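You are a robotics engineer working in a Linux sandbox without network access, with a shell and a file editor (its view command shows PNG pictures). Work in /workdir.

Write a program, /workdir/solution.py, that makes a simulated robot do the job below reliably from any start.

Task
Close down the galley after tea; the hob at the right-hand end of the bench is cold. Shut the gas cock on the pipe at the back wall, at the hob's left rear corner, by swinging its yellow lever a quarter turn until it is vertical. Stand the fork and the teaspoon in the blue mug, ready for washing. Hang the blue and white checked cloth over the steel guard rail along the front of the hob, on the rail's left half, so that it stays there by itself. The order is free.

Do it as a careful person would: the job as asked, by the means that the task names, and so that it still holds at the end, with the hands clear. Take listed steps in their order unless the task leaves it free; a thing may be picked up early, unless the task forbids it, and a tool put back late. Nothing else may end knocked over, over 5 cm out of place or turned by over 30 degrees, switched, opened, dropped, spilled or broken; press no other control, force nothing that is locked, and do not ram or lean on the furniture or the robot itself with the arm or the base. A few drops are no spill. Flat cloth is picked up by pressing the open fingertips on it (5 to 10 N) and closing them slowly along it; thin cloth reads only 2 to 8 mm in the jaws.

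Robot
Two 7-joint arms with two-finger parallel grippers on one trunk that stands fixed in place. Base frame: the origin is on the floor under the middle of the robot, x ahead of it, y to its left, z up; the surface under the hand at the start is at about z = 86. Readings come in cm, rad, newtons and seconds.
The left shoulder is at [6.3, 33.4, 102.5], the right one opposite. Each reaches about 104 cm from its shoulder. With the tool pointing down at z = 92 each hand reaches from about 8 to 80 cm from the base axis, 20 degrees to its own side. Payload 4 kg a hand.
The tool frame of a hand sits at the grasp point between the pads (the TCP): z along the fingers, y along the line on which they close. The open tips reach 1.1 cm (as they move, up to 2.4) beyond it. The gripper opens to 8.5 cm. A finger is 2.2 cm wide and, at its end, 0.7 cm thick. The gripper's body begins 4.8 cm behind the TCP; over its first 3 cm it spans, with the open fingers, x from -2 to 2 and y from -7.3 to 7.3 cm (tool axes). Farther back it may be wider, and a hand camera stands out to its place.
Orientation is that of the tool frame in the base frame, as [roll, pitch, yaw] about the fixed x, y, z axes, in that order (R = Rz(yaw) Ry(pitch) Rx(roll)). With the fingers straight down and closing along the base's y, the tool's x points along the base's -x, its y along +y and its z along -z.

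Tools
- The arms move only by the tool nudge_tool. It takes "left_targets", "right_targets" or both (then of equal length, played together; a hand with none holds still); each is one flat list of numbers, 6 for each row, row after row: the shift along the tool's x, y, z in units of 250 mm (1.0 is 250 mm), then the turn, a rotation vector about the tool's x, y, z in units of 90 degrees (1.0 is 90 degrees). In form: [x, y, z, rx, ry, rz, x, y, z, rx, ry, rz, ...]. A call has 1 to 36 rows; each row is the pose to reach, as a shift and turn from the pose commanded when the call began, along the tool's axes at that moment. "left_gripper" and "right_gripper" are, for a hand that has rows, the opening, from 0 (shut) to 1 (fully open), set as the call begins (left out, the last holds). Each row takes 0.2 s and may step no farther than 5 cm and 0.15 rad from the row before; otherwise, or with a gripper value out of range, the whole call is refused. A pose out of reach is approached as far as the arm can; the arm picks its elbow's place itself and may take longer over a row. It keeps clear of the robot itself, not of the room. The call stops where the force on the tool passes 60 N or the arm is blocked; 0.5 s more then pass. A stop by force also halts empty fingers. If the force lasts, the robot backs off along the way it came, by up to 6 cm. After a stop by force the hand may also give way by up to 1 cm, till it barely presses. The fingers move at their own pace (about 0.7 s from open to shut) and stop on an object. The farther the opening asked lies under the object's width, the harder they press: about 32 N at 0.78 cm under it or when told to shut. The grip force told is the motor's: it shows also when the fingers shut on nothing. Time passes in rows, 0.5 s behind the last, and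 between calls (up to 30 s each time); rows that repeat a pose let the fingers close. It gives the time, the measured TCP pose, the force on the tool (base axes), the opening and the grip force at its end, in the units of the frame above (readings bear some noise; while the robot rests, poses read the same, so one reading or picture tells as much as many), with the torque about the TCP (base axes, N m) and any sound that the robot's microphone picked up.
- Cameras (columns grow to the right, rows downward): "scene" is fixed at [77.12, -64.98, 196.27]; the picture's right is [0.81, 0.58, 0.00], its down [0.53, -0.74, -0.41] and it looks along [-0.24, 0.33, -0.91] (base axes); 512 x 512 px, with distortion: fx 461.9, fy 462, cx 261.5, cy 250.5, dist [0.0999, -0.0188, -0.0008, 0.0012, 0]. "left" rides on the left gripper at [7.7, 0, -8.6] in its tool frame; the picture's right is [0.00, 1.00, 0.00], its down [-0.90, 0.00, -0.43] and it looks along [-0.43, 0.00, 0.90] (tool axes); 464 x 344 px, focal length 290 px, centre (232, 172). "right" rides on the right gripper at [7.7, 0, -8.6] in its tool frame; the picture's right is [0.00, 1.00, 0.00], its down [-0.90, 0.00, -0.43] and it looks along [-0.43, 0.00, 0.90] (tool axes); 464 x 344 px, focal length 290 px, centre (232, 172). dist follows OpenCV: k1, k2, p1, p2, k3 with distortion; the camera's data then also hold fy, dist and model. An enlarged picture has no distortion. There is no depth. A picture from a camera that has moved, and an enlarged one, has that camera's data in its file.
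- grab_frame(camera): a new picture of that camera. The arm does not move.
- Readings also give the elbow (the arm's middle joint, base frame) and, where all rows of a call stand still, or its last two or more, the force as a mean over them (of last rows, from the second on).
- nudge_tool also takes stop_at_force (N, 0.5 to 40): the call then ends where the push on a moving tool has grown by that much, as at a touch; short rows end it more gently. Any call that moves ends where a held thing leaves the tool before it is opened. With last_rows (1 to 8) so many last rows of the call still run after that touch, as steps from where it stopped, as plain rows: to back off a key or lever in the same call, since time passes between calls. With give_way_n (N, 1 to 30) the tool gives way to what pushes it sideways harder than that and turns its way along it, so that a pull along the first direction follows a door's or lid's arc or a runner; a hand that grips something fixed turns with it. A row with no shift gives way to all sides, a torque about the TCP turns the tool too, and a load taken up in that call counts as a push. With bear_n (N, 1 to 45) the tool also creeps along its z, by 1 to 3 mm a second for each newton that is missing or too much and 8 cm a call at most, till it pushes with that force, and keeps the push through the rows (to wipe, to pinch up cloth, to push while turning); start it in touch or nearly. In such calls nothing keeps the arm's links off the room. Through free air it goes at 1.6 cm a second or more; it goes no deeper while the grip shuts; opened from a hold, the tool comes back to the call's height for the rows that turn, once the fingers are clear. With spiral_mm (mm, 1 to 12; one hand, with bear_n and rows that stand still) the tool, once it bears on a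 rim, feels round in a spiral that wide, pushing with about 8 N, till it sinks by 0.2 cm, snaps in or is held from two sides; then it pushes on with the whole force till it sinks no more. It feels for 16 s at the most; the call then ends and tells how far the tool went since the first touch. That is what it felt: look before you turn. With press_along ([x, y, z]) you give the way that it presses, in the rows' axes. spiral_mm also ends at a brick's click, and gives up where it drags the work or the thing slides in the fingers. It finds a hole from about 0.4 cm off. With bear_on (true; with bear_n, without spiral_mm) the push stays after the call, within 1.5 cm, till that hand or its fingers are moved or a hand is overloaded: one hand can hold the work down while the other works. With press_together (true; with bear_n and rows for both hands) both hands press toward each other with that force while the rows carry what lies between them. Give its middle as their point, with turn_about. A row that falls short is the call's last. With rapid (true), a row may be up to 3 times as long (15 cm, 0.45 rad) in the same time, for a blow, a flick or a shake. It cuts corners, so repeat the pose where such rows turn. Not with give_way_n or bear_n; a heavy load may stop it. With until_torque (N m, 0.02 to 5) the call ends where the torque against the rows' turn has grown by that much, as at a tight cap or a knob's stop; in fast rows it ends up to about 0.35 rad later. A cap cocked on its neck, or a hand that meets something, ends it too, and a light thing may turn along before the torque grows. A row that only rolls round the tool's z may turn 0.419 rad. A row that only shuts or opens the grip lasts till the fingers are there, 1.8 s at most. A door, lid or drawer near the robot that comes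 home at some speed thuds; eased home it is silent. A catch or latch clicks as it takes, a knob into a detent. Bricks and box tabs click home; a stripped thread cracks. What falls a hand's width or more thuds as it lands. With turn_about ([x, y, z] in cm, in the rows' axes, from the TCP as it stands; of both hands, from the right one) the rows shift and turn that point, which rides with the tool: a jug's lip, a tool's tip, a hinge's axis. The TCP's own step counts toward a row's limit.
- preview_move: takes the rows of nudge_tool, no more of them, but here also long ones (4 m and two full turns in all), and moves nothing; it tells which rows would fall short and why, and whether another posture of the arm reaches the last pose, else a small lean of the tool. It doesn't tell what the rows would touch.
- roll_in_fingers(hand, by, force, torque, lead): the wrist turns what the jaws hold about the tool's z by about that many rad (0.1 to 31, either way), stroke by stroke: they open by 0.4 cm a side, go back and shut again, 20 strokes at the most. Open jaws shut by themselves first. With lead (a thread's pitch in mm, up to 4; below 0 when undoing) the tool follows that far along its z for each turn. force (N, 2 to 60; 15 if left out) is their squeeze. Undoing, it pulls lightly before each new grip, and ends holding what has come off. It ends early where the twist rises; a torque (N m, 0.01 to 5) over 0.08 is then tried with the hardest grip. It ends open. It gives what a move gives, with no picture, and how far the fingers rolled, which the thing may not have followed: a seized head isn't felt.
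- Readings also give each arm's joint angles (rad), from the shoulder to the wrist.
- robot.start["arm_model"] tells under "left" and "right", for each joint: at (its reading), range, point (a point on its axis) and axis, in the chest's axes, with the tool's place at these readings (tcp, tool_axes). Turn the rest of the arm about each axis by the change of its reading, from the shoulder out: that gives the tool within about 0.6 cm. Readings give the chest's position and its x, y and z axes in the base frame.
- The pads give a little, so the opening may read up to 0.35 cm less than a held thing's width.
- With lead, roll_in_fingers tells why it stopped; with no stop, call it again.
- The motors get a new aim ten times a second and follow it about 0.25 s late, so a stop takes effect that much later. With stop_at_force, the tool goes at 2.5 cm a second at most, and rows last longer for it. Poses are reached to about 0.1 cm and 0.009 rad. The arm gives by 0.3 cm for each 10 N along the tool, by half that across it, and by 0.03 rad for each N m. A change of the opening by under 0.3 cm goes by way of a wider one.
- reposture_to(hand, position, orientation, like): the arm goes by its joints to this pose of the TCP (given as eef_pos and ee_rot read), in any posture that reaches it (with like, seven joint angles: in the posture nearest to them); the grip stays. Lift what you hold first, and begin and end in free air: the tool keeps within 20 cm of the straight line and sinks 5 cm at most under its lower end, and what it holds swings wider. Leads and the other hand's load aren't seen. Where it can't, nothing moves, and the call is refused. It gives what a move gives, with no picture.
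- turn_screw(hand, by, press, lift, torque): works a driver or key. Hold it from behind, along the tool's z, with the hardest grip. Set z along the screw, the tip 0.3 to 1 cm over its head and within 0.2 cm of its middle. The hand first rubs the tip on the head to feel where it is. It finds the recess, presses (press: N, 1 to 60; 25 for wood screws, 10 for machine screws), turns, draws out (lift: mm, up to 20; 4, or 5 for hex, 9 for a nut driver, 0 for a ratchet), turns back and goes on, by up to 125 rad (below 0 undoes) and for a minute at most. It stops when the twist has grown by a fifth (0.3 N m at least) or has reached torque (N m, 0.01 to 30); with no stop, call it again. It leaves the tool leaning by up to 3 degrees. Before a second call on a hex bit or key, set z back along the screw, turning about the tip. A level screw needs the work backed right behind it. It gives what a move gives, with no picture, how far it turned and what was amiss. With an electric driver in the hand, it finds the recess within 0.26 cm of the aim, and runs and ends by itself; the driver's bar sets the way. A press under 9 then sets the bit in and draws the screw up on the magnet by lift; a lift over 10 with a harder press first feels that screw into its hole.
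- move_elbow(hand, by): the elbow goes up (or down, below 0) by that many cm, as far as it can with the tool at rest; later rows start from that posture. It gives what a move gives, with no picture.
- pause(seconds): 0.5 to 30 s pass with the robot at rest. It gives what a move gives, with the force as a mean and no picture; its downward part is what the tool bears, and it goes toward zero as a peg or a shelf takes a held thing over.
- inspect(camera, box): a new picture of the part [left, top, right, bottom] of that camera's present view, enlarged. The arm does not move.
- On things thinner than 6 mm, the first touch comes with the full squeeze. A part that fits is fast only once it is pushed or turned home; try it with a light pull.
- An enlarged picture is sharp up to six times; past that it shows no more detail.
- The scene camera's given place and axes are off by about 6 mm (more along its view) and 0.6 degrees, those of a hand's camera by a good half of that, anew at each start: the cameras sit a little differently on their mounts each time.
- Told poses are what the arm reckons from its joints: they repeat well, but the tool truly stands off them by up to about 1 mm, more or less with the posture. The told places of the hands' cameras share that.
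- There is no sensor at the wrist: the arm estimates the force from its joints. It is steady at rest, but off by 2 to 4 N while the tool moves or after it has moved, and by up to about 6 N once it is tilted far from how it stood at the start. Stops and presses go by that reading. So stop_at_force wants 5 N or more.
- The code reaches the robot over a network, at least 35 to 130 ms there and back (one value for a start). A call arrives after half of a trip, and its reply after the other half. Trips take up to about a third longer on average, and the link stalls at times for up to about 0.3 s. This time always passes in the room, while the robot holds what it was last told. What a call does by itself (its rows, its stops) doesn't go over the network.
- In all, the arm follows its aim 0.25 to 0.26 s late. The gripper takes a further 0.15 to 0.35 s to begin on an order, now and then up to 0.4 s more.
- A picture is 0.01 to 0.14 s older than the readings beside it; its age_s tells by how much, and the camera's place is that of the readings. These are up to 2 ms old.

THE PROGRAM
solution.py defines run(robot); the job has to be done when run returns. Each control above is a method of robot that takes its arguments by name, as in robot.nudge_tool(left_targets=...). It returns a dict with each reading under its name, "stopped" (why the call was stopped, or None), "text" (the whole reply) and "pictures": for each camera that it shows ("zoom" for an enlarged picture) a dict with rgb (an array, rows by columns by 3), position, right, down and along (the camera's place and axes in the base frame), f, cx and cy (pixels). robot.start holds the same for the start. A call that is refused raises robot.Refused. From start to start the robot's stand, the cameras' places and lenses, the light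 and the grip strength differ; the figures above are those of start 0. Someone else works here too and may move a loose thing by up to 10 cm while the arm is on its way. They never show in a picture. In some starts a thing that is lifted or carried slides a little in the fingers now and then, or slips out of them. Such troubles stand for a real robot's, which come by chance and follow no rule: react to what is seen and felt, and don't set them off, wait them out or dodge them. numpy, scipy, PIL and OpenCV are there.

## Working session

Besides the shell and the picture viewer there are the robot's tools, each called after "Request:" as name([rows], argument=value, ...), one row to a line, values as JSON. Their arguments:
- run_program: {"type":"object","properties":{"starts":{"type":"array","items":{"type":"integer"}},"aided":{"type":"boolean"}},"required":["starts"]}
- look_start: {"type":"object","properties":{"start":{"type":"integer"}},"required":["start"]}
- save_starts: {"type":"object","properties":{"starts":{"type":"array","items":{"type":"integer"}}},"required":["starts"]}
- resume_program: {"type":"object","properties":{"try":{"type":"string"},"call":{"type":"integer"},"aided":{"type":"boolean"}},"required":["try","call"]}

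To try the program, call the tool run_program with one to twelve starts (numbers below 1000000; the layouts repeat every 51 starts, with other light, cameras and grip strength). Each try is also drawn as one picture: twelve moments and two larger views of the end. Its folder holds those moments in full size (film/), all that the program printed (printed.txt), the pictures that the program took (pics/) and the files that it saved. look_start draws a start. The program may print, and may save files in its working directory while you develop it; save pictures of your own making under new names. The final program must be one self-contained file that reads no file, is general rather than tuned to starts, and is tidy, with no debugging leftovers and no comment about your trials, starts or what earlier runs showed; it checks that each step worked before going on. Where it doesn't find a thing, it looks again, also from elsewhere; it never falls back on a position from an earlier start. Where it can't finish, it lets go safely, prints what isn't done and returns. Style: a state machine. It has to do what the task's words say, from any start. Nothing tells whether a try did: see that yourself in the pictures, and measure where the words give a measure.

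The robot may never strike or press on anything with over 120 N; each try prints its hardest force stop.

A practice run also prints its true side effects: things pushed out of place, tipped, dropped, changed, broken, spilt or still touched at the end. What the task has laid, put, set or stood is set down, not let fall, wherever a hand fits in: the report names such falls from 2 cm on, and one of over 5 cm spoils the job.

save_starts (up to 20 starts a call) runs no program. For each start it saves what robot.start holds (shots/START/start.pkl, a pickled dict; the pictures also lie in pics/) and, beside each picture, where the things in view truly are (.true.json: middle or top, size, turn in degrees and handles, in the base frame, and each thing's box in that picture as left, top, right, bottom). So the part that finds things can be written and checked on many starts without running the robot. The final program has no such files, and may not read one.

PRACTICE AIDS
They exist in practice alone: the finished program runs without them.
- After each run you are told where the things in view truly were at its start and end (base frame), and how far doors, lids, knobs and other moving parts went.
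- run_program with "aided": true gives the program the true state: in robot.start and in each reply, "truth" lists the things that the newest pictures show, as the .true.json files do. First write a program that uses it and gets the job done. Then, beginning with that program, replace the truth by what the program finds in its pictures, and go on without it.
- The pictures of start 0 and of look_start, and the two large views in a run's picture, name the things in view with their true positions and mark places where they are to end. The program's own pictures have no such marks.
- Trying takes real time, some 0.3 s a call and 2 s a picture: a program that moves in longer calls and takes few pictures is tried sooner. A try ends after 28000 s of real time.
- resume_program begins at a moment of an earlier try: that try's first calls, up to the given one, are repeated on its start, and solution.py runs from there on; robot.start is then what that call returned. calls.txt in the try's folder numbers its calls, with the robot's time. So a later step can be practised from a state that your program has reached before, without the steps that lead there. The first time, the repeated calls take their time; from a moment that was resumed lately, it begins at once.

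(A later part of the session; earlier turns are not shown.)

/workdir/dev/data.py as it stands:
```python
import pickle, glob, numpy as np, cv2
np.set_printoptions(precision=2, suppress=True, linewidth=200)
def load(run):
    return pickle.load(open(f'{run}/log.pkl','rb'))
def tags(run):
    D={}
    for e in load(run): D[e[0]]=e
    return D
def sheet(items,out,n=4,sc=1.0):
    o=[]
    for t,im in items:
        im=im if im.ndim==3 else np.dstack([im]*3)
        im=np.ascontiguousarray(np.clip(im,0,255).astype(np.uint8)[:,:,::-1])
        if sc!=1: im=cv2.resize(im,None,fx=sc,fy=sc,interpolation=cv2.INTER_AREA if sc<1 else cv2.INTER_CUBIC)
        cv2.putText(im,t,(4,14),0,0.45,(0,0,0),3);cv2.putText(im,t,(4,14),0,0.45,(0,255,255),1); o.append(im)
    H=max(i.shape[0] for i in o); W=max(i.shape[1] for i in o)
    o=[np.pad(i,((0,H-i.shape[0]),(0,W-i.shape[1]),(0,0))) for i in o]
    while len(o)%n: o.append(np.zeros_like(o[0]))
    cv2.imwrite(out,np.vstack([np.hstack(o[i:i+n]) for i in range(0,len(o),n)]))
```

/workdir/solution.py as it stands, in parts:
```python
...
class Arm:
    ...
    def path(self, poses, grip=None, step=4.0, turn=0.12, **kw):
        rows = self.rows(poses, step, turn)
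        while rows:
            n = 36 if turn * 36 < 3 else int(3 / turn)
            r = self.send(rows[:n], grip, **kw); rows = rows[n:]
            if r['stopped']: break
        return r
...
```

View /workdir/dev/s1.png

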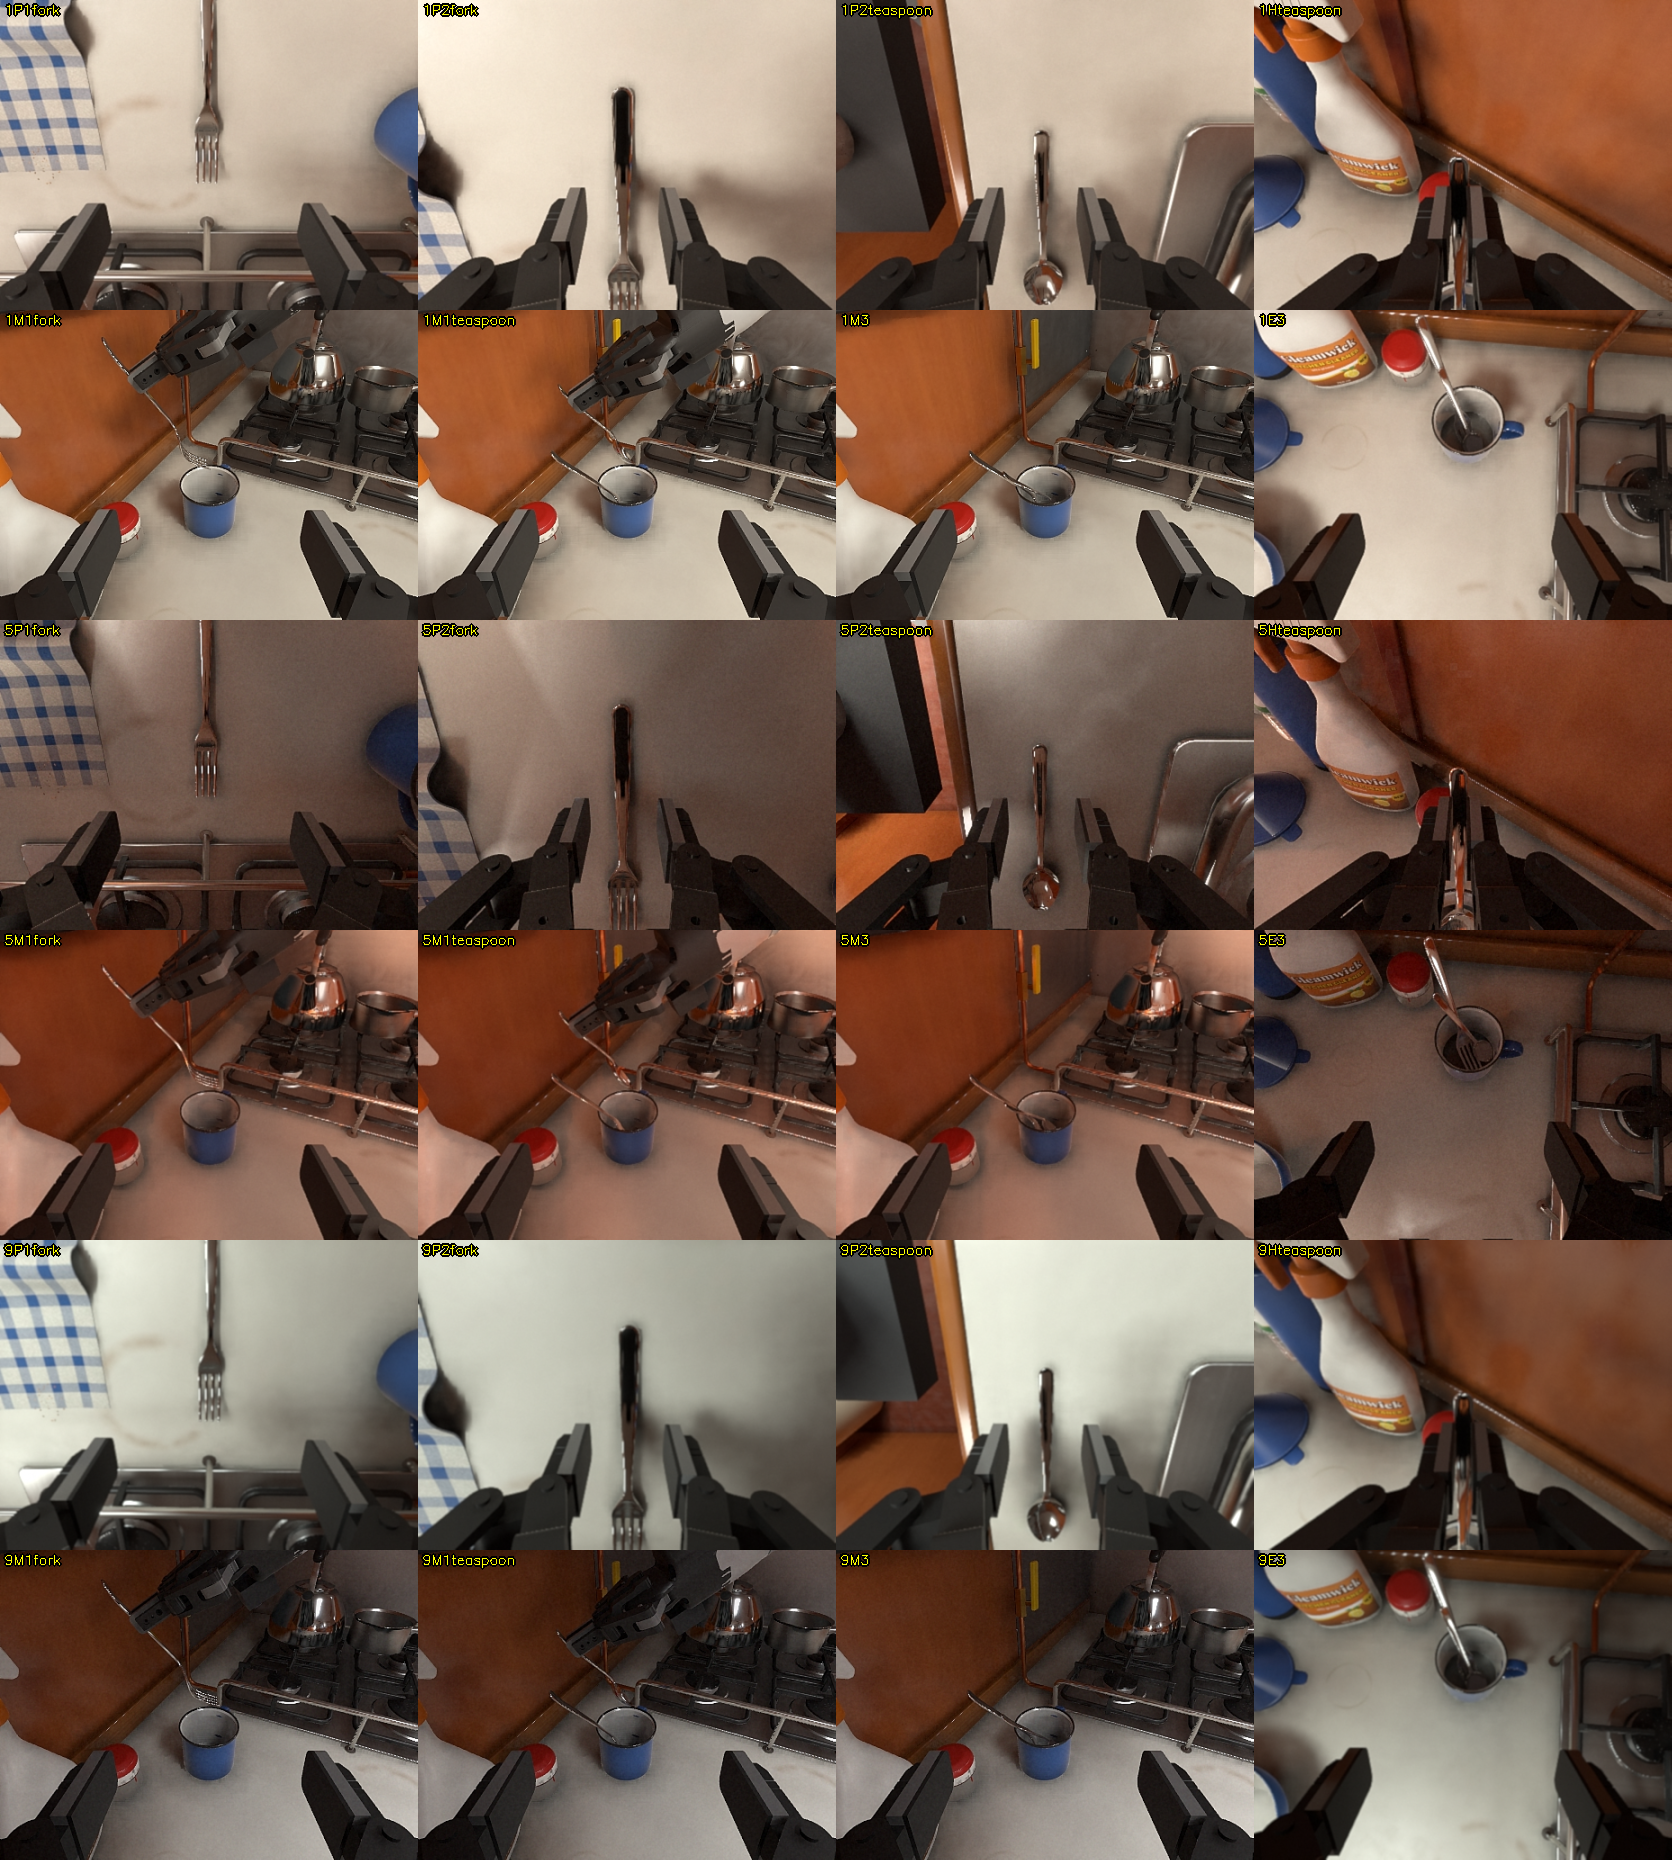

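```bash
cd /workdir; for s in 1 2 3 5 7 9 12 15; do echo "== $s"; grep -E "lifted|over mug|in mug|hanging|STOP|MOVED" runs/010_start$s/log.txt | sed -E 's/ mug \[.*//; s/ t [0-9.]+//' | cut -c1-150; done
```

```text
== 1
lifted fork [ 63.  -10.   91.1] yaw -90.0 tilt 0 in tool [-4.78  0.02  1.42] open 1.04
over mug fork [ 88.2 -11.  105.6] yaw -145.0 tilt 63 in tool [-4.85 -0.05  1.9 ] open 1.04
in mug fork [ 86.4 -12.3  94.5] yaw -145.0 tilt 61 in tool [-4.79  0.08  1.69] open 1.04
lifted teaspoon [ 30.9 -35.   90.8] yaw -91.0 tilt 2 in tool [-4.42 -0.05  1.75] open 0.84
over mug teaspoon [ 86.6 -11.8 103.7] yaw -146.0 tilt 57 in tool [-4.41  0.04  1.75] open 0.84
in mug teaspoon [ 84.9 -13.1  92.5] yaw -145.0 tilt 55 in tool [-4.45  0.03  1.57] open 0.84
hanging dish cloth [ 30.9 -37.1 100.8] yaw None tilt None in tool [-1.71 -0.57 10.99] open 0.24
== 2
lifted fork [ 63.  -15.   91.1] yaw -90.0 tilt 0 in tool [-4.72  0.    1.52] open 1.05
over mug fork [ 87.8 -16.4 105.8] yaw -146.0 tilt 58 in tool [-4.83  0.    1.5 ] open 1.05
in mug fork [ 86.1 -17.5  94.5] yaw -146.0 tilt 58 in tool [-4.85 -0.05  1.45] open 1.05
lifted teaspoon [ 30.9 -40.   90.7] yaw -91.0 tilt 1 in tool [-4.41 -0.1   1.9 ] open 0.84
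over mug teaspoon [ 86.8 -17.1 103.3] yaw -147.0 tilt 58 in tool [-4.6  -0.04  1.9 ] open 0.84
in mug teaspoon [ 85.  -18.4  92.2] yaw -145.0 tilt 53 in tool [-4.53 -0.05  1.58] open 0.84
hanging dish cloth [ 30.9 -42.3 100.8] yaw None tilt None in tool [-1.63 -0.31 10.92] open 0.25
== 3
MOVED fork
lifted fork [ 56.  -16.9  91.1] yaw -99.0 tilt 0 in tool [-4.84  0.02  1.43] open 1.05
over mug fork [ 88.2 -21.1 105.9] yaw -145.0 tilt 61 in tool [-4.54  0.02  1.82] open 1.05
in mug fork [ 86.5 -22.3  94.6] yaw -145.0 tilt 61 in tool [-4.54  0.07  1.8 ] open 1.05
lifted teaspoon [ 31.  -45.   90.9] yaw -90.0 tilt 4 in tool [-4.42  0.    1.71] open 0.84
over mug teaspoon [ 87.  -22.2 103.6] yaw -144.0 tilt 56 in tool [-4.39  0.1   1.67] open 0.84
in mug teaspoon [ 85.2 -23.4  92.4] yaw -143.0 tilt 54 in tool [-4.39  0.11  1.45] open 0.84
hanging dish cloth [ 30.9 -47.1 100.9] yaw None tilt None in tool [-1.46 -0.42 10.81] open 0.24
== 5
lifted fork [ 63.  -15.   91.1] yaw -91.0 tilt 0 in tool [-4.76  0.04  1.42] open 1.05
over mug fork [ 87.9 -16.4 106.1] yaw -145.0 tilt 58 in tool [-4.59  0.1   1.44] open 1.05
in mug fork [ 86.2 -17.6  94.8] yaw -145.0 tilt 58 in tool [-4.6   0.11  1.4 ] open 1.05
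lifted teaspoon [ 31.1 -40.   90.7] yaw -89.0 tilt 6 in tool [-4.39  0.13  1.8 ] open 0.84
over mug teaspoon [ 87.1 -17.3 103.6] yaw -143.0 tilt 58 in tool [-4.25  0.24  1.78] open 0.84
in mug teaspoon [ 85.7 -18.5  91.9] yaw -117.0 tilt 55 in tool [-4.49  0.48  2.14] open 0.0
hanging dish cloth [ 31.  -43.  101.1] yaw None tilt None in tool [-1.44  0.37 10.6 ] open 0.24
== 7
lifted fork [ 63.  -10.   91.1] yaw -90.0 tilt 0 in tool [-4.75 -0.01  1.44] open 1.02
over mug fork [ 87.8 -11.3 105.9] yaw -145.0 tilt 58 in tool [-4.79 -0.02  1.39] open 1.02
in mug fork [ 86.2 -12.4  94.6] yaw -145.0 tilt 58 in tool [-4.77 -0.02  1.47] open 1.02
lifted teaspoon [ 31.  -35.   90.7] yaw -90.0 tilt 4 in tool [-4.43 -0.01  1.9 ] open 0.83
over mug teaspoon [ 86.9 -12.  103.3] yaw -145.0 tilt 58 in tool [-4.36 -0.    1.79] open 0.83
in mug teaspoon [ 85.  -13.3  92.2] yaw -143.0 tilt 53 in tool [-4.42  0.03  1.6 ] open 0.8
hanging dish cloth [ 30.6 -37.6 100.7] yaw None tilt None in tool [-1.76  0.11 10.98] open 0.67
== 9
lifted fork [ 63.  -20.   91.1] yaw -90.0 tilt 0 in tool [-4.79 -0.07  1.46] open 1.06
over mug fork [ 87.8 -21.4 105.9] yaw -145.0 tilt 58 in tool [-4.82 -0.01  1.5 ] open 1.06
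in mug fork [ 86.1 -22.5  94.6] yaw -145.0 tilt 58 in tool [-4.8  -0.07  1.47] open 1.06
lifted teaspoon [ 31.  -45.   90.9] yaw -91.0 tilt 2 in tool [-4.42 -0.02  1.69] open 0.82
over mug teaspoon [ 86.7 -21.8 103.4] yaw -145.0 tilt 57 in tool [-4.45 -0.    1.71] open 0.82
in mug teaspoon [ 85.  -23.1  92.3] yaw -144.0 tilt 53 in tool [-4.4   0.02  1.47] open 0.82
hanging dish cloth [ 31.1 -47.5 100.7] yaw None tilt None in tool [-1.26 -0.11 10.89] open 0.23
== 12
lifted fork [ 63.  -20.   91.1] yaw -90.0 tilt 0 in tool [-4.69  0.05  1.26] open 1.04
over mug fork [ 87.9 -20.9 105.9] yaw -145.0 tilt 61 in tool [-4.65 -0.18  1.64] open 1.04
in mug fork [ 86.8 -21.7  94.8] yaw -145.0 tilt 64 in tool [-4.17 -0.2   2.01] open 1.04
lifted teaspoon [ 30.9 -44.8  86.7] yaw -89.0 tilt 18 in tool [-4.17 -0.08  5.81] open 0.0
STOP right [ 31.02 -40.62  92.51] open 0.0 stopped in row 1 (right hand): the held thing left the tool; the commanded pose is now the measured one
lifted teaspoon [ 31.2 -44.9  90.7] yaw -80.0 tilt 92 in tool [-4.42  0.34  1.8 ] open 0.24
over mug teaspoon [ 86.9 -21.9 103.8] yaw -132.0 tilt 99 in tool [-4.17 -0.04  1.78] open 0.24
in mug teaspoon [ 85.3 -23.1  92.5] yaw -132.0 tilt 100 in tool [-4.2   0.02  1.82] open 0.24
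hanging dish cloth [ 31.  -47.3 101.3] yaw None tilt None in tool [-1.5  -0.22 10.57] open 0.52
== 15
lifted fork [ 63.  -20.   91.1] yaw -90.0 tilt 0 in tool [-4.78 -0.01  1.5 ] open 1.04
over mug fork [ 87.8 -21.4 105.9] yaw -145.0 tilt 58 in tool [-4.83 -0.    1.45] open 1.04
in mug fork [ 86.2 -22.5  94.6] yaw -145.0 tilt 58 in tool [-4.81 -0.02  1.51] open 1.04
lifted teaspoon [ 30.9 -45.   90.8] yaw -91.0 tilt 2 in tool [-4.37 -0.07  1.78] open 0.83
over mug teaspoon [ 86.7 -21.8 103.6] yaw -146.0 tilt 57 in tool [-4.37 -0.1   1.71] open 0.83
in mug teaspoon [ 85.  -23.   92.4] yaw -145.0 tilt 54 in tool [-4.39  0.04  1.58] open 0.83
hanging dish cloth [ 30.8 -47.  100.5] yaw None tilt None in tool [-1.74 -0.47 11.19] open 0.23
```

```bash
cd /workdir/dev
cat > p1_vision.py <<'E'
import math
from dataclasses import dataclass

import cv2
import numpy as np
from scipy import ndimage, optimize
from scipy.spatial.transform import Rotation

BENCH = 86.0
UP = np.array([0.0, 0.0, 1.0])
CAMERA_PLACE = np.array([7.7, 0.0, -8.6])
CAMERA_AXES = np.array([[0.0, 1.0, 0.0], [-0.902, 0.0, -0.431], [-0.431, 0.0, 0.902]])


def unit(v):
    v = np.asarray(v, float)
    return v / np.linalg.norm(v)


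def level(degrees):
    """The horizontal unit vector with that heading."""
    return np.array([math.cos(math.radians(degrees)), math.sin(math.radians(degrees)), 0.0])


def heading(v):
    return math.degrees(math.atan2(v[1], v[0]))


def disc(size):
    size = int(round(size)) | 1
    return cv2.getStructuringElement(cv2.MORPH_ELLIPSE, (size, size))


def blur(image, sigma):
    return cv2.GaussianBlur(image, (0, 0), sigma)


class View:
    """One picture of a hand camera, with the camera's geometry."""

    def __init__(self, picture, opening):
        self.rgb = np.asarray(picture["rgb"], np.float32)
        self.log = np.log(blur(self.rgb, 0.6) + 8.0)
        self.origin = np.asarray(picture["position"], float)
        self.axes = np.array([picture["right"], picture["down"], picture["along"]], float)
        self.focal = float(picture["f"])
        self.centre = np.array([picture["cx"], picture["cy"]], float)
        self.clear = self._beside_fingers(opening)

    def _pixels(self, local):
        return self.centre + self.focal * local[..., :2] / np.maximum(local[..., 2:], 0.1)

    def _beside_fingers(self, opening):
        """Mask of the pixels that the hand's own fingers do not hide."""
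        mask = np.ones(self.rgb.shape[:2], np.uint8)
        gap, tip = opening / 2, 2.8 - 1.3 * (opening / 8.5) ** 2
        finger = ((1.3, gap - 0.4, gap + 1.3, tip), (1.5, gap - 0.4, gap + 2.2, tip - 4.5))
        linkage = ((1.6, gap - 0.3, gap + 3.6, tip - 4.2), (2.2, gap - 0.3, 7.5, -6.0))
        for side in (-1, 1):
            for part in (finger, linkage):
                corners = np.array([[sx * x, side * y, z] for x, y0, y1, z in part for sx in (-1, 1) for y in (y0, y1)])
                pixels = self._pixels((corners - CAMERA_PLACE) @ CAMERA_AXES.T)
                cv2.fillConvexPoly(mask, cv2.convexHull(pixels.round().astype(np.int32)), 0)
        return mask.astype(np.float32)

    def project(self, points):
        return self._pixels((np.asarray(points, float) - self.origin) @ self.axes.T)

    def ray(self, pixel):
        return unit(np.append((np.asarray(pixel, float) - self.centre) / self.focal, 1.0) @ self.axes)

    def sample(self, image, points):
        """The image's values where the points appear, and which of the points are in sight."""
        shape = np.shape(points)[:-1]
        pixels = (self.project(points) - 0.5).astype(np.float32).reshape(-1, shape[-1], 2)
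        values = cv2.remap(image, pixels, None, cv2.INTER_LINEAR, borderMode=cv2.BORDER_REPLICATE)
        seen = cv2.remap(self.clear, pixels, None, cv2.INTER_LINEAR) > 0.99
        return values.reshape(shape + image.shape[2:]), seen.reshape(shape)
E
cat > /tmp/a.py <<'E'
import sys; sys.path.insert(0,'/workdir/dev')
from data import *
from p1_vision import *
it=[]
for s in (1,9,3):
    D=tags(f'/workdir/runs/010_start{s}')
    for t in ['V2','P2fork','C2','L3']:
        v=View(D[t][1],D[t][5]); im=v.rgb.copy(); e=cv2.morphologyEx(v.clear,cv2.MORPH_GRADIENT,np.ones((2,2)))>0; im[e]=(0,255,0); it.append((f'{t} {D[t][5]}',im))
sheet(it,'s1.png',4,0.9)
E
python3 /tmp/a.py
```

```text
(no output)
```

View /workdir/dev/s1.png

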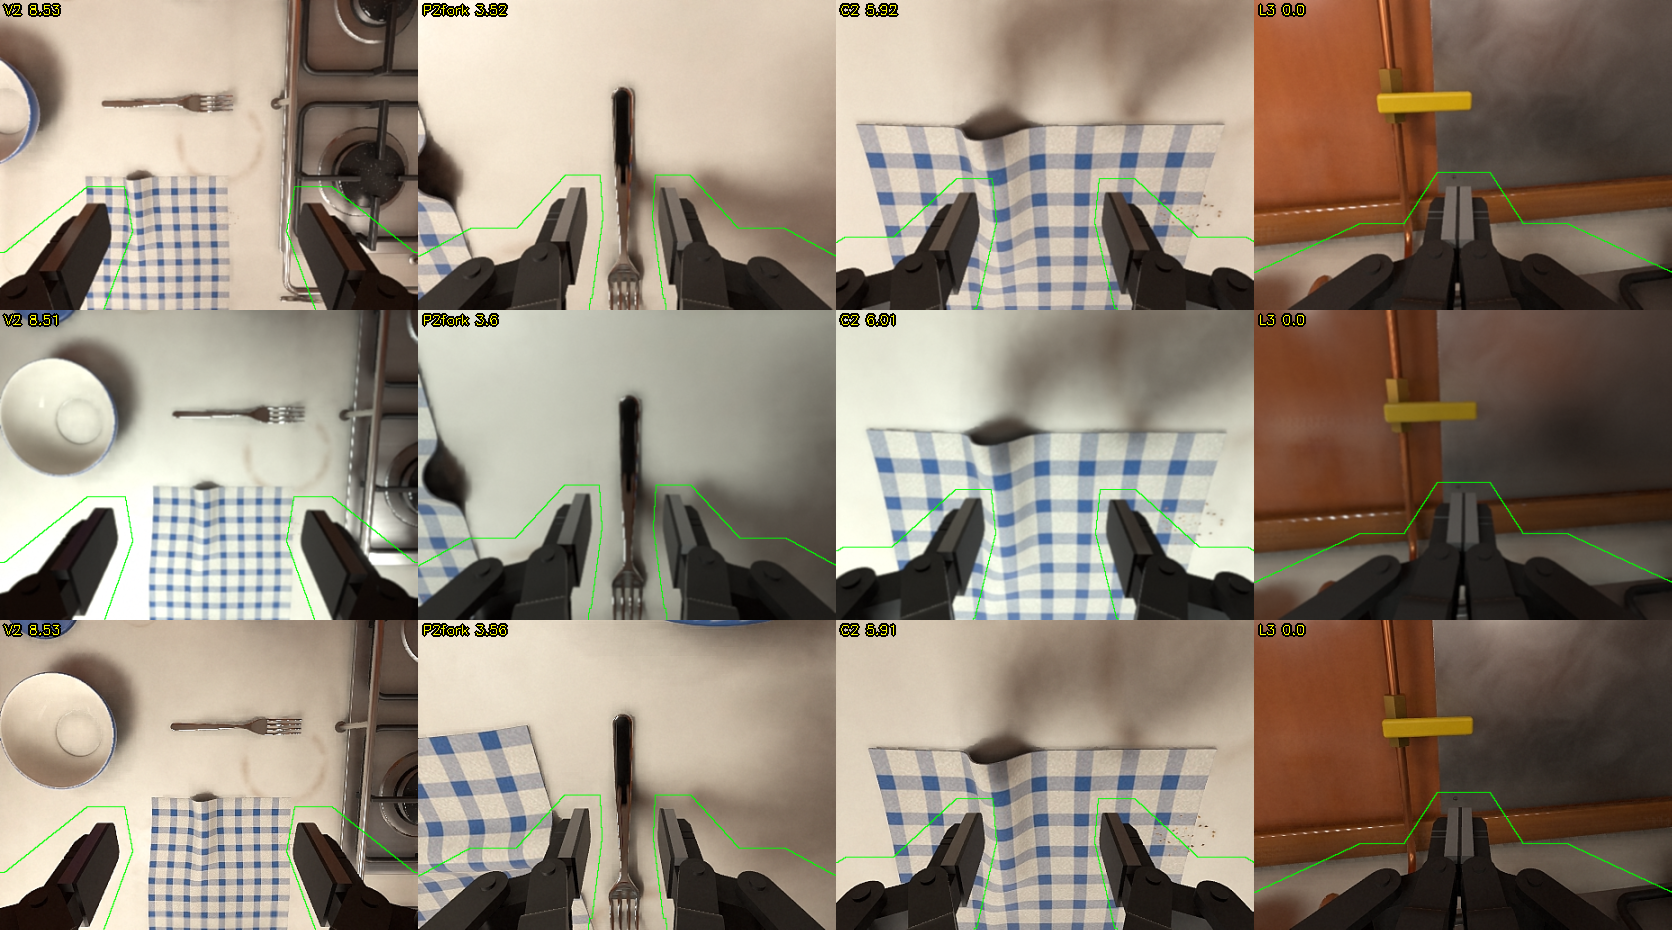

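```bash
cd /workdir/dev; sed -i 's/(1.3, gap - 0.4, gap + 1.3, tip), (1.5, gap - 0.4, gap + 2.2, tip - 4.5)/(1.3, gap - 0.3, gap + 1.3, tip), (1.5, gap - 0.2, gap + 2.2, tip - 4.5)/; s/(1.6, gap - 0.3, gap + 3.6, tip - 4.2), (2.2, gap - 0.3, 7.5, -6.0)/(1.6, gap - 0.1, gap + 3.6, tip - 4.2), (2.2, gap - 0.1, 7.5, -6.0)/' p1_vision.py
cat >> p1_vision.py <<'E'

    def on_level(self, pixel, z):
        ray = self.ray(pixel)
        return self.origin + ray * (z - self.origin[2]) / min(ray[2], -0.2)


class Plan:
    """A regular grid on a level plane, onto which pictures are rectified. Rows run along x, columns along y."""

    def __init__(self, low, high, z, step):
        self.low, self.z, self.step = np.asarray(low[:2], float), z, step
        x, y = np.meshgrid(np.arange(low[0], high[0], step), np.arange(low[1], high[1], step), indexing="ij")
        self.points = np.dstack([x, y, np.full_like(x, z)])

    @classmethod
    def under(cls, view, z, step, reach=36.0):
        """The part of the plane that the view shows well."""
        height, width = view.rgb.shape[:2]
        corners = np.array([view.on_level((u, v), z) for u in (0, width) for v in (0, height)])
        middle = view.on_level(view.centre, z)
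        return cls(np.maximum(corners.min(0), middle - reach), np.minimum(corners.max(0), middle + reach), z, step)

    def place(self, row, column):
        return np.array([self.low[0] + row * self.step, self.low[1] + column * self.step, self.z])

    def sample(self, image, points):
        cells = ((points[..., :2] - self.low) / self.step).astype(np.float32)
        return cv2.remap(image.astype(np.float32), cells[..., 1], cells[..., 0], cv2.INTER_LINEAR)


def peaks(score, spacing, floor, count):
    """Cells of the highest local maxima of a map."""
    rows, columns = np.nonzero((score >= ndimage.maximum_filter(score, spacing)) & (score > floor))
    order = np.argsort(-score[rows, columns])[:count]
    return list(zip(rows[order], columns[order]))


def run_around(flags, index, gap):
    """First and last index of the run of set flags at the index, bridging short gaps."""
    bridged = ndimage.binary_closing(flags, np.ones(gap + 1)) | flags
    labels, _ = ndimage.label(bridged)
    if not labels[index]:
        return None
    members = np.nonzero(labels == labels[index])[0]
    return members[0], members[-1]


# ---------------------------------------------------------------- cutlery

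@dataclass
class Utensil:
    end: np.ndarray
    tip: np.ndarray
    quality: float

    @property
    def length(self):
        return float(np.linalg.norm(self.tip - self.end))

    @property
    def along(self):
        return unit(self.tip - self.end)

    @property
    def middle(self):
        return (self.tip + self.end) / 2


class Marks:
    """How strongly each spot of the bench stands out from its surroundings."""

    THRESHOLD = 0.22

    def __init__(self, view):
        self.plan = Plan.under(view, BENCH + 0.8, 0.15)
        log, self.seen = view.sample(view.log, self.plan.points)
        shade = log[..., 2] + 0.2 * np.maximum(log[..., 2] - log[..., 0], 0)
        nearest = ndimage.distance_transform_edt(~self.seen, return_distances=False, return_indices=True)
        shade = shade[tuple(nearest)]
        ground = cv2.medianBlur(np.clip((shade - 2) * 64, 0, 255).astype(np.uint8), 41).astype(np.float32) / 64 + 2
        self.ink = np.abs(shade - blur(ground, 2)) * self.seen

    def lines(self, count=10):
        """Points and directions of thin straight marks with plain ground to both sides."""
        ink = cv2.resize(np.clip(self.ink / 0.45, 0, 1), None, fx=0.5, fy=0.5, interpolation=cv2.INTER_AREA)
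        x, y = np.mgrid[-18:19, -18:19] * 2 * self.plan.step
        headings = np.arange(0, 180, 6)
        scores = []
        for degrees in headings:
            u = level(degrees)
            inside, across = np.abs(x * u[0] + y * u[1]) < 4.8, np.abs(y * u[0] - x * u[1])
            core, flanks = inside & (across < 0.4), inside & (np.abs(across - 2.1) < 0.5)
            scores.append(cv2.filter2D(ink, -1, (core / core.sum() - 1.5 * flanks / flanks.sum()).astype(np.float32)))
        best, turn = np.max(scores, 0), np.argmax(scores, 0)
        return [(self.plan.place(2 * r + 0.5, 2 * c + 0.5), level(headings[turn[r, c]])) for r, c in peaks(best, 15, 0.25, count)]

    def trace(self, point, along):
        """Follows a thin mark to its two ends; gives it as a utensil if it has a handle and a head."""
        s, t = np.arange(-24, 24.05, 0.1), np.arange(-3.2, 3.25, 0.1)
        for _ in range(3):
            across = np.cross(UP, along)
            strip = point + s[:, None, None] * along + t[None, :, None] * across
            ink, seen = self.plan.sample(self.ink, strip), self.plan.sample(self.seen, strip) > 0.5
            marked = ink > self.THRESHOLD
            run = run_around(marked[:, np.abs(t) < 0.85].any(1), len(s) // 2, 7)
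            if run is None or not 90 < run[1] - run[0] < 250:
                return None
            body = slice(run[0], run[1] + 1)
            weights = np.minimum(ink[body], 0.5) * marked[body] * (np.abs(t) < 1.7)
            used = weights.sum(1) > 0
            middles = (weights[used] @ t) / weights[used].sum(1)
            slope, offset = np.polyfit(s[body][used], middles, 1)
            half = (s[run[1]] - s[run[0]]) / 2
            centre = s[run[0]] + half
            point, along = point + centre * along + (offset + slope * centre) * across, unit(along + slope * across)
        ends = slice(max(run[0] - 6, 0), run[1] + 7)
        if not seen[ends][:, np.abs(t) < 0.5].all():
            return None
        near = marked[body] & (np.abs(t) < 2.0)
        widths = np.where(near.any(1), np.max(near * (t + 4), 1) + np.max(near * (4 - t), 1) - 8, 0)
        widths = ndimage.median_filter(widths, 9)
        third = len(widths) // 3
        if widths[:third].mean() > widths[-third:].mean():
            widths, along = widths[::-1], -along
        handle, head = np.median(widths[:len(widths) // 2]), np.percentile(widths[-third:], 75)
        clutter = sorted(marked[body][:, side * t > 2.1].mean() for side in (-1, 1))
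        bend = np.std(middles - offset - slope * s[body][used])
        self.why = (round(2*half,1), round(handle,1), round(head,1), np.round(clutter,2), round(bend,2))
        if not (0.3 < handle < 1.9 and handle + 0.6 < head < 3.7 and clutter[0] < 0.15 and clutter[1] < 0.6 and bend < 0.35):
            return None
        return Utensil(point - half * along, point + half * along, 1 - sum(clutter) - bend)


def find_utensils(view):
    """The pieces of cutlery that lie on the bench, wholly in view."""
    marks, found = Marks(view), []
    for point, along in marks.lines():
        piece = marks.trace(point, along)
        if piece and all(np.linalg.norm(piece.middle - other.middle) > 2 for other in found):
            piece.why = marks.why
            found.append(piece)
    return found
E
cat > t_ut.py <<'E'
import sys,time; sys.path.insert(0,'/workdir/dev')
from data import *
from p1_vision import *
it=[]
for s in (1,2,3,5,7,9,12,15):
    D=tags(f'/workdir/runs/010_start{s}')
    for t in D:
        if t[0] in 'LMGH' and not t.startswith('lost') or t in('C3','C4'): continue
        v=View(D[t][1],D[t][5]); t0=time.time(); F=find_utensils(v); dt=time.time()-t0
        out=[]
        for p in F:
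            best=None
            for n in ('fork','teaspoon'):
                T=D[t][2][n]; e=p.middle[:2]-T['centre'][:2]
                if np.linalg.norm(e)<2.5: best=f"{n[0]} e{e} L{p.length:.1f} a{(heading(p.along)-T['yaw']+180)%360-180:.0f}"
            out.append(best or f'FALSE {p.middle} {p.why}')
        if out or t in('V1','V2','P2teaspoon'): print(s,t,out)
print(dt)
E
python3 t_ut.py
```

```text
1 V1 ['t e[0.14 0.15] L14.0 a-0']
1 V2 ['f e[0.21 0.19] L20.0 a0']
1 V3 ['f e[0.09 0.07] L19.9 a-0']
1 P2teaspoon []
2 V1 ['t e[0.14 0.37] L13.8 a0']
2 V2 ['f e[0.01 0.13] L19.4 a-0']
2 P2teaspoon ['t e[-0.06  0.11] L14.1 a0']
3 V1 ['t e[-0.15  0.23] L14.2 a-0']
3 R4 ['t e[-0.06 -0.68] L13.9 a-1']
3 V2 ['f e[-0.15 -0.  ] L19.6 a0']
3 P1fork ['FALSE [ 63.3  -40.71  86.8 ] (np.float64(11.1), np.float64(1.2), np.float64(2.9), array([0.  , 0.24]), np.float64(0.26))']
3 P2teaspoon ['t e[ 0.   -0.35] L14.3 a0']
5 V1 ['t e[0.42 0.49] L14.0 a-0']
5 R2 ['t e[0.43 0.05] L13.8 a1']
5 R4 ['FALSE [ 17.23 -52.3   86.8 ] (np.float64(20.8), np.float64(1.3), np.float64(3.4), array([0.01, 0.07]), np.float64(0.34))']
5 V2 ['f e[0.13 0.04] L19.2 a-0', 'FALSE [68.35  7.65 86.8 ] (np.float64(10.7), np.float64(0.4), np.float64(2.1), array([0., 0.]), np.float64(0.34))']
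5 V4 ['FALSE [ 81.53 -54.3   86.8 ] (np.float64(14.0), np.float64(0.9), np.float64(2.3), array([0.  , 0.17]), np.float64(0.32))']
5 P2teaspoon ['t e[-0.19  0.64] L13.6 a0']
7 V1 ['t e[0.58 0.4 ] L13.8 a-1']
7 R3 ['FALSE [ 18.57 -51.84  86.8 ] (np.float64(18.1), np.float64(1.2), np.float64(2.3), array([0.  , 0.05]), np.float64(0.19))']
7 V2 ['f e[0.46 0.23] L19.3 a-0']
7 V4 ['FALSE [ 78.25 -29.41  86.8 ] (np.float64(21.2), np.float64(1.3), np.float64(3.6), array([0.09, 0.51]), np.float64(0.3))']
7 P2teaspoon ['t e[-0.2   0.17] L14.2 a0']
7 E2 ['FALSE [ 42.46 -58.38  86.8 ] (np.float64(12.1), np.float64(1.5), np.float64(3.5), array([0.04, 0.09]), np.float64(0.27))']
7 E3 ['FALSE [ 85.35 -42.08  86.8 ] (np.float64(10.4), np.float64(1.4), np.float64(3.2), array([0.01, 0.38]), np.float64(0.34))']
9 V1 ['t e[-0.1  -0.54] L14.4 a-0']
9 R2 ['FALSE [ 42.49 -51.2   86.8 ] (np.float64(23.0), np.float64(1.6), np.float64(2.8), array([0.06, 0.22]), np.float64(0.34))']
9 V2 ['f e[ 0.06 -0.54] L19.8 a-1']
9 P2teaspoon ['t e[ 0.22 -0.17] L14.8 a0']
12 V1 ['t e[0.06 0.42] L14.0 a0']
12 R4 ['t e[-0.12 -0.24] L14.1 a-0']
12 R1 ['FALSE [ 42.07 -49.04  86.8 ] (np.float64(23.2), np.float64(1.8), np.float64(3.0), array([0.08, 0.29]), np.float64(0.32))']
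12 V2 ['f e[ 0.06 -0.03] L19.8 a0']
12 V3 ['FALSE [65.6  -2.75 86.8 ] (np.float64(12.3), np.float64(1.9), np.float64(3.3), array([0.  , 0.26]), np.float64(0.3))']
12 P2teaspoon ['t e[-0.14 -0.18] L14.3 a-0']
15 V1 ['t e[0.17 0.14] L14.1 a0']
15 R4 ['t e[-0.09 -0.4 ] L14.0 a-0']
15 V2 ['f e[0.09 0.06] L19.6 a0']
15 P2teaspoon ['t e[-0.04 -0.33] L14.7 a0']
0.1532268524169922
```

```bash
cd /workdir/dev; cat > /tmp/a.py <<'E'
import sys; sys.path.insert(0,'/workdir/dev')
from data import *
from p1_vision import *
it=[]
for s,t in [(1,'P2teaspoon'),(1,'R2'),(5,'V1'),(5,'V2'),(5,'P2teaspoon'),(9,'V1'),(9,'P2fork'),(3,'P2fork'),(12,'lostVteaspoon'),(7,'V4'),(9,'R2'),(5,'P1fork')]:
    D=tags(f'/workdir/runs/010_start{s}')
    v=View(D[t][1],D[t][5]); m=Marks(v); im=np.dstack([np.clip(m.ink*400,0,255)]*3); im[m.ink>m.THRESHOLD,2]=0; im[~m.seen]=(0,0,80)
    for p,a in m.lines():
        m.why=None; r=m.trace(p,a); print(s,t,p,m.why and [np.round(x,2).tolist() for x in m.why],bool(r)) if m.why else None
    it.append((f'{s}{t}',cv2.resize(im[::-1,::-1],None,fx=1,fy=1)[:340,:420]))
sheet(it,'s1.png',4,1)
E
python3 /tmp/a.py
```

```text
1 R2 [ 42.55 -44.68  86.8 ] [23.2, 1.5, 2.5, [0.11, 0.21], 0.41] False
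5 V1 [ 42.23 -50.66  86.8 ] [24.3, 1.3, 3.9, [0.17, 0.18], 0.39] False
5 V1 [ 31.43 -39.86  86.8 ] [14.0, 0.8, 3.1, [0.0, 0.0], 0.13] True
5 V1 [ 42.23 -40.16  86.8 ] [24.2, 1.3, 3.9, [0.18, 0.19], 0.4] False
5 V2 [ 63.34 -13.16  86.8 ] [19.2, 1.1, 2.4, [0.0, 0.0], 0.13] True
5 V2 [68.74  7.84 86.8 ] [10.7, 0.4, 2.1, [0.0, 0.0], 0.34] True
5 V2 [ 57.64 -46.16  86.8 ] [12.6, 0.3, 3.0, [0.0, 0.33], 0.44] False
5 V2 [47.14 -8.36 86.8 ] [9.5, 0.9, 1.5, [0.03, 0.14], 0.37] False
5 P2teaspoon [ 30.81 -38.31  86.8 ] [13.6, 1.0, 2.9, [0.0, 0.0], 0.23] True
9 V1 [ 31.02 -44.49  86.8 ] [14.4, 1.0, 3.3, [0.0, 0.0], 0.11] True
12 lostVteaspoon [61.78 -2.02 86.8 ] [11.4, 2.7, 3.3, [0.0, 0.33], 0.42] False
12 lostVteaspoon [ 59.38 -52.12  86.8 ] [12.9, 0.2, 2.7, [0.0, 0.39], 0.5] False
7 V4 [ 83.6  -29.36  86.8 ] [21.2, 1.3, 3.6, [0.09, 0.51], 0.3] True
7 V4 [ 93.8  -31.76  86.8 ] [12.6, 1.1, 2.7, [0.1, 0.18], 0.41] False
9 R2 [ 42.39 -48.35  86.8 ] [23.0, 1.6, 2.8, [0.06, 0.22], 0.34] True
9 R2 [ 42.09 -51.95  86.8 ] [23.0, 1.6, 2.8, [0.06, 0.21], 0.34] True
```

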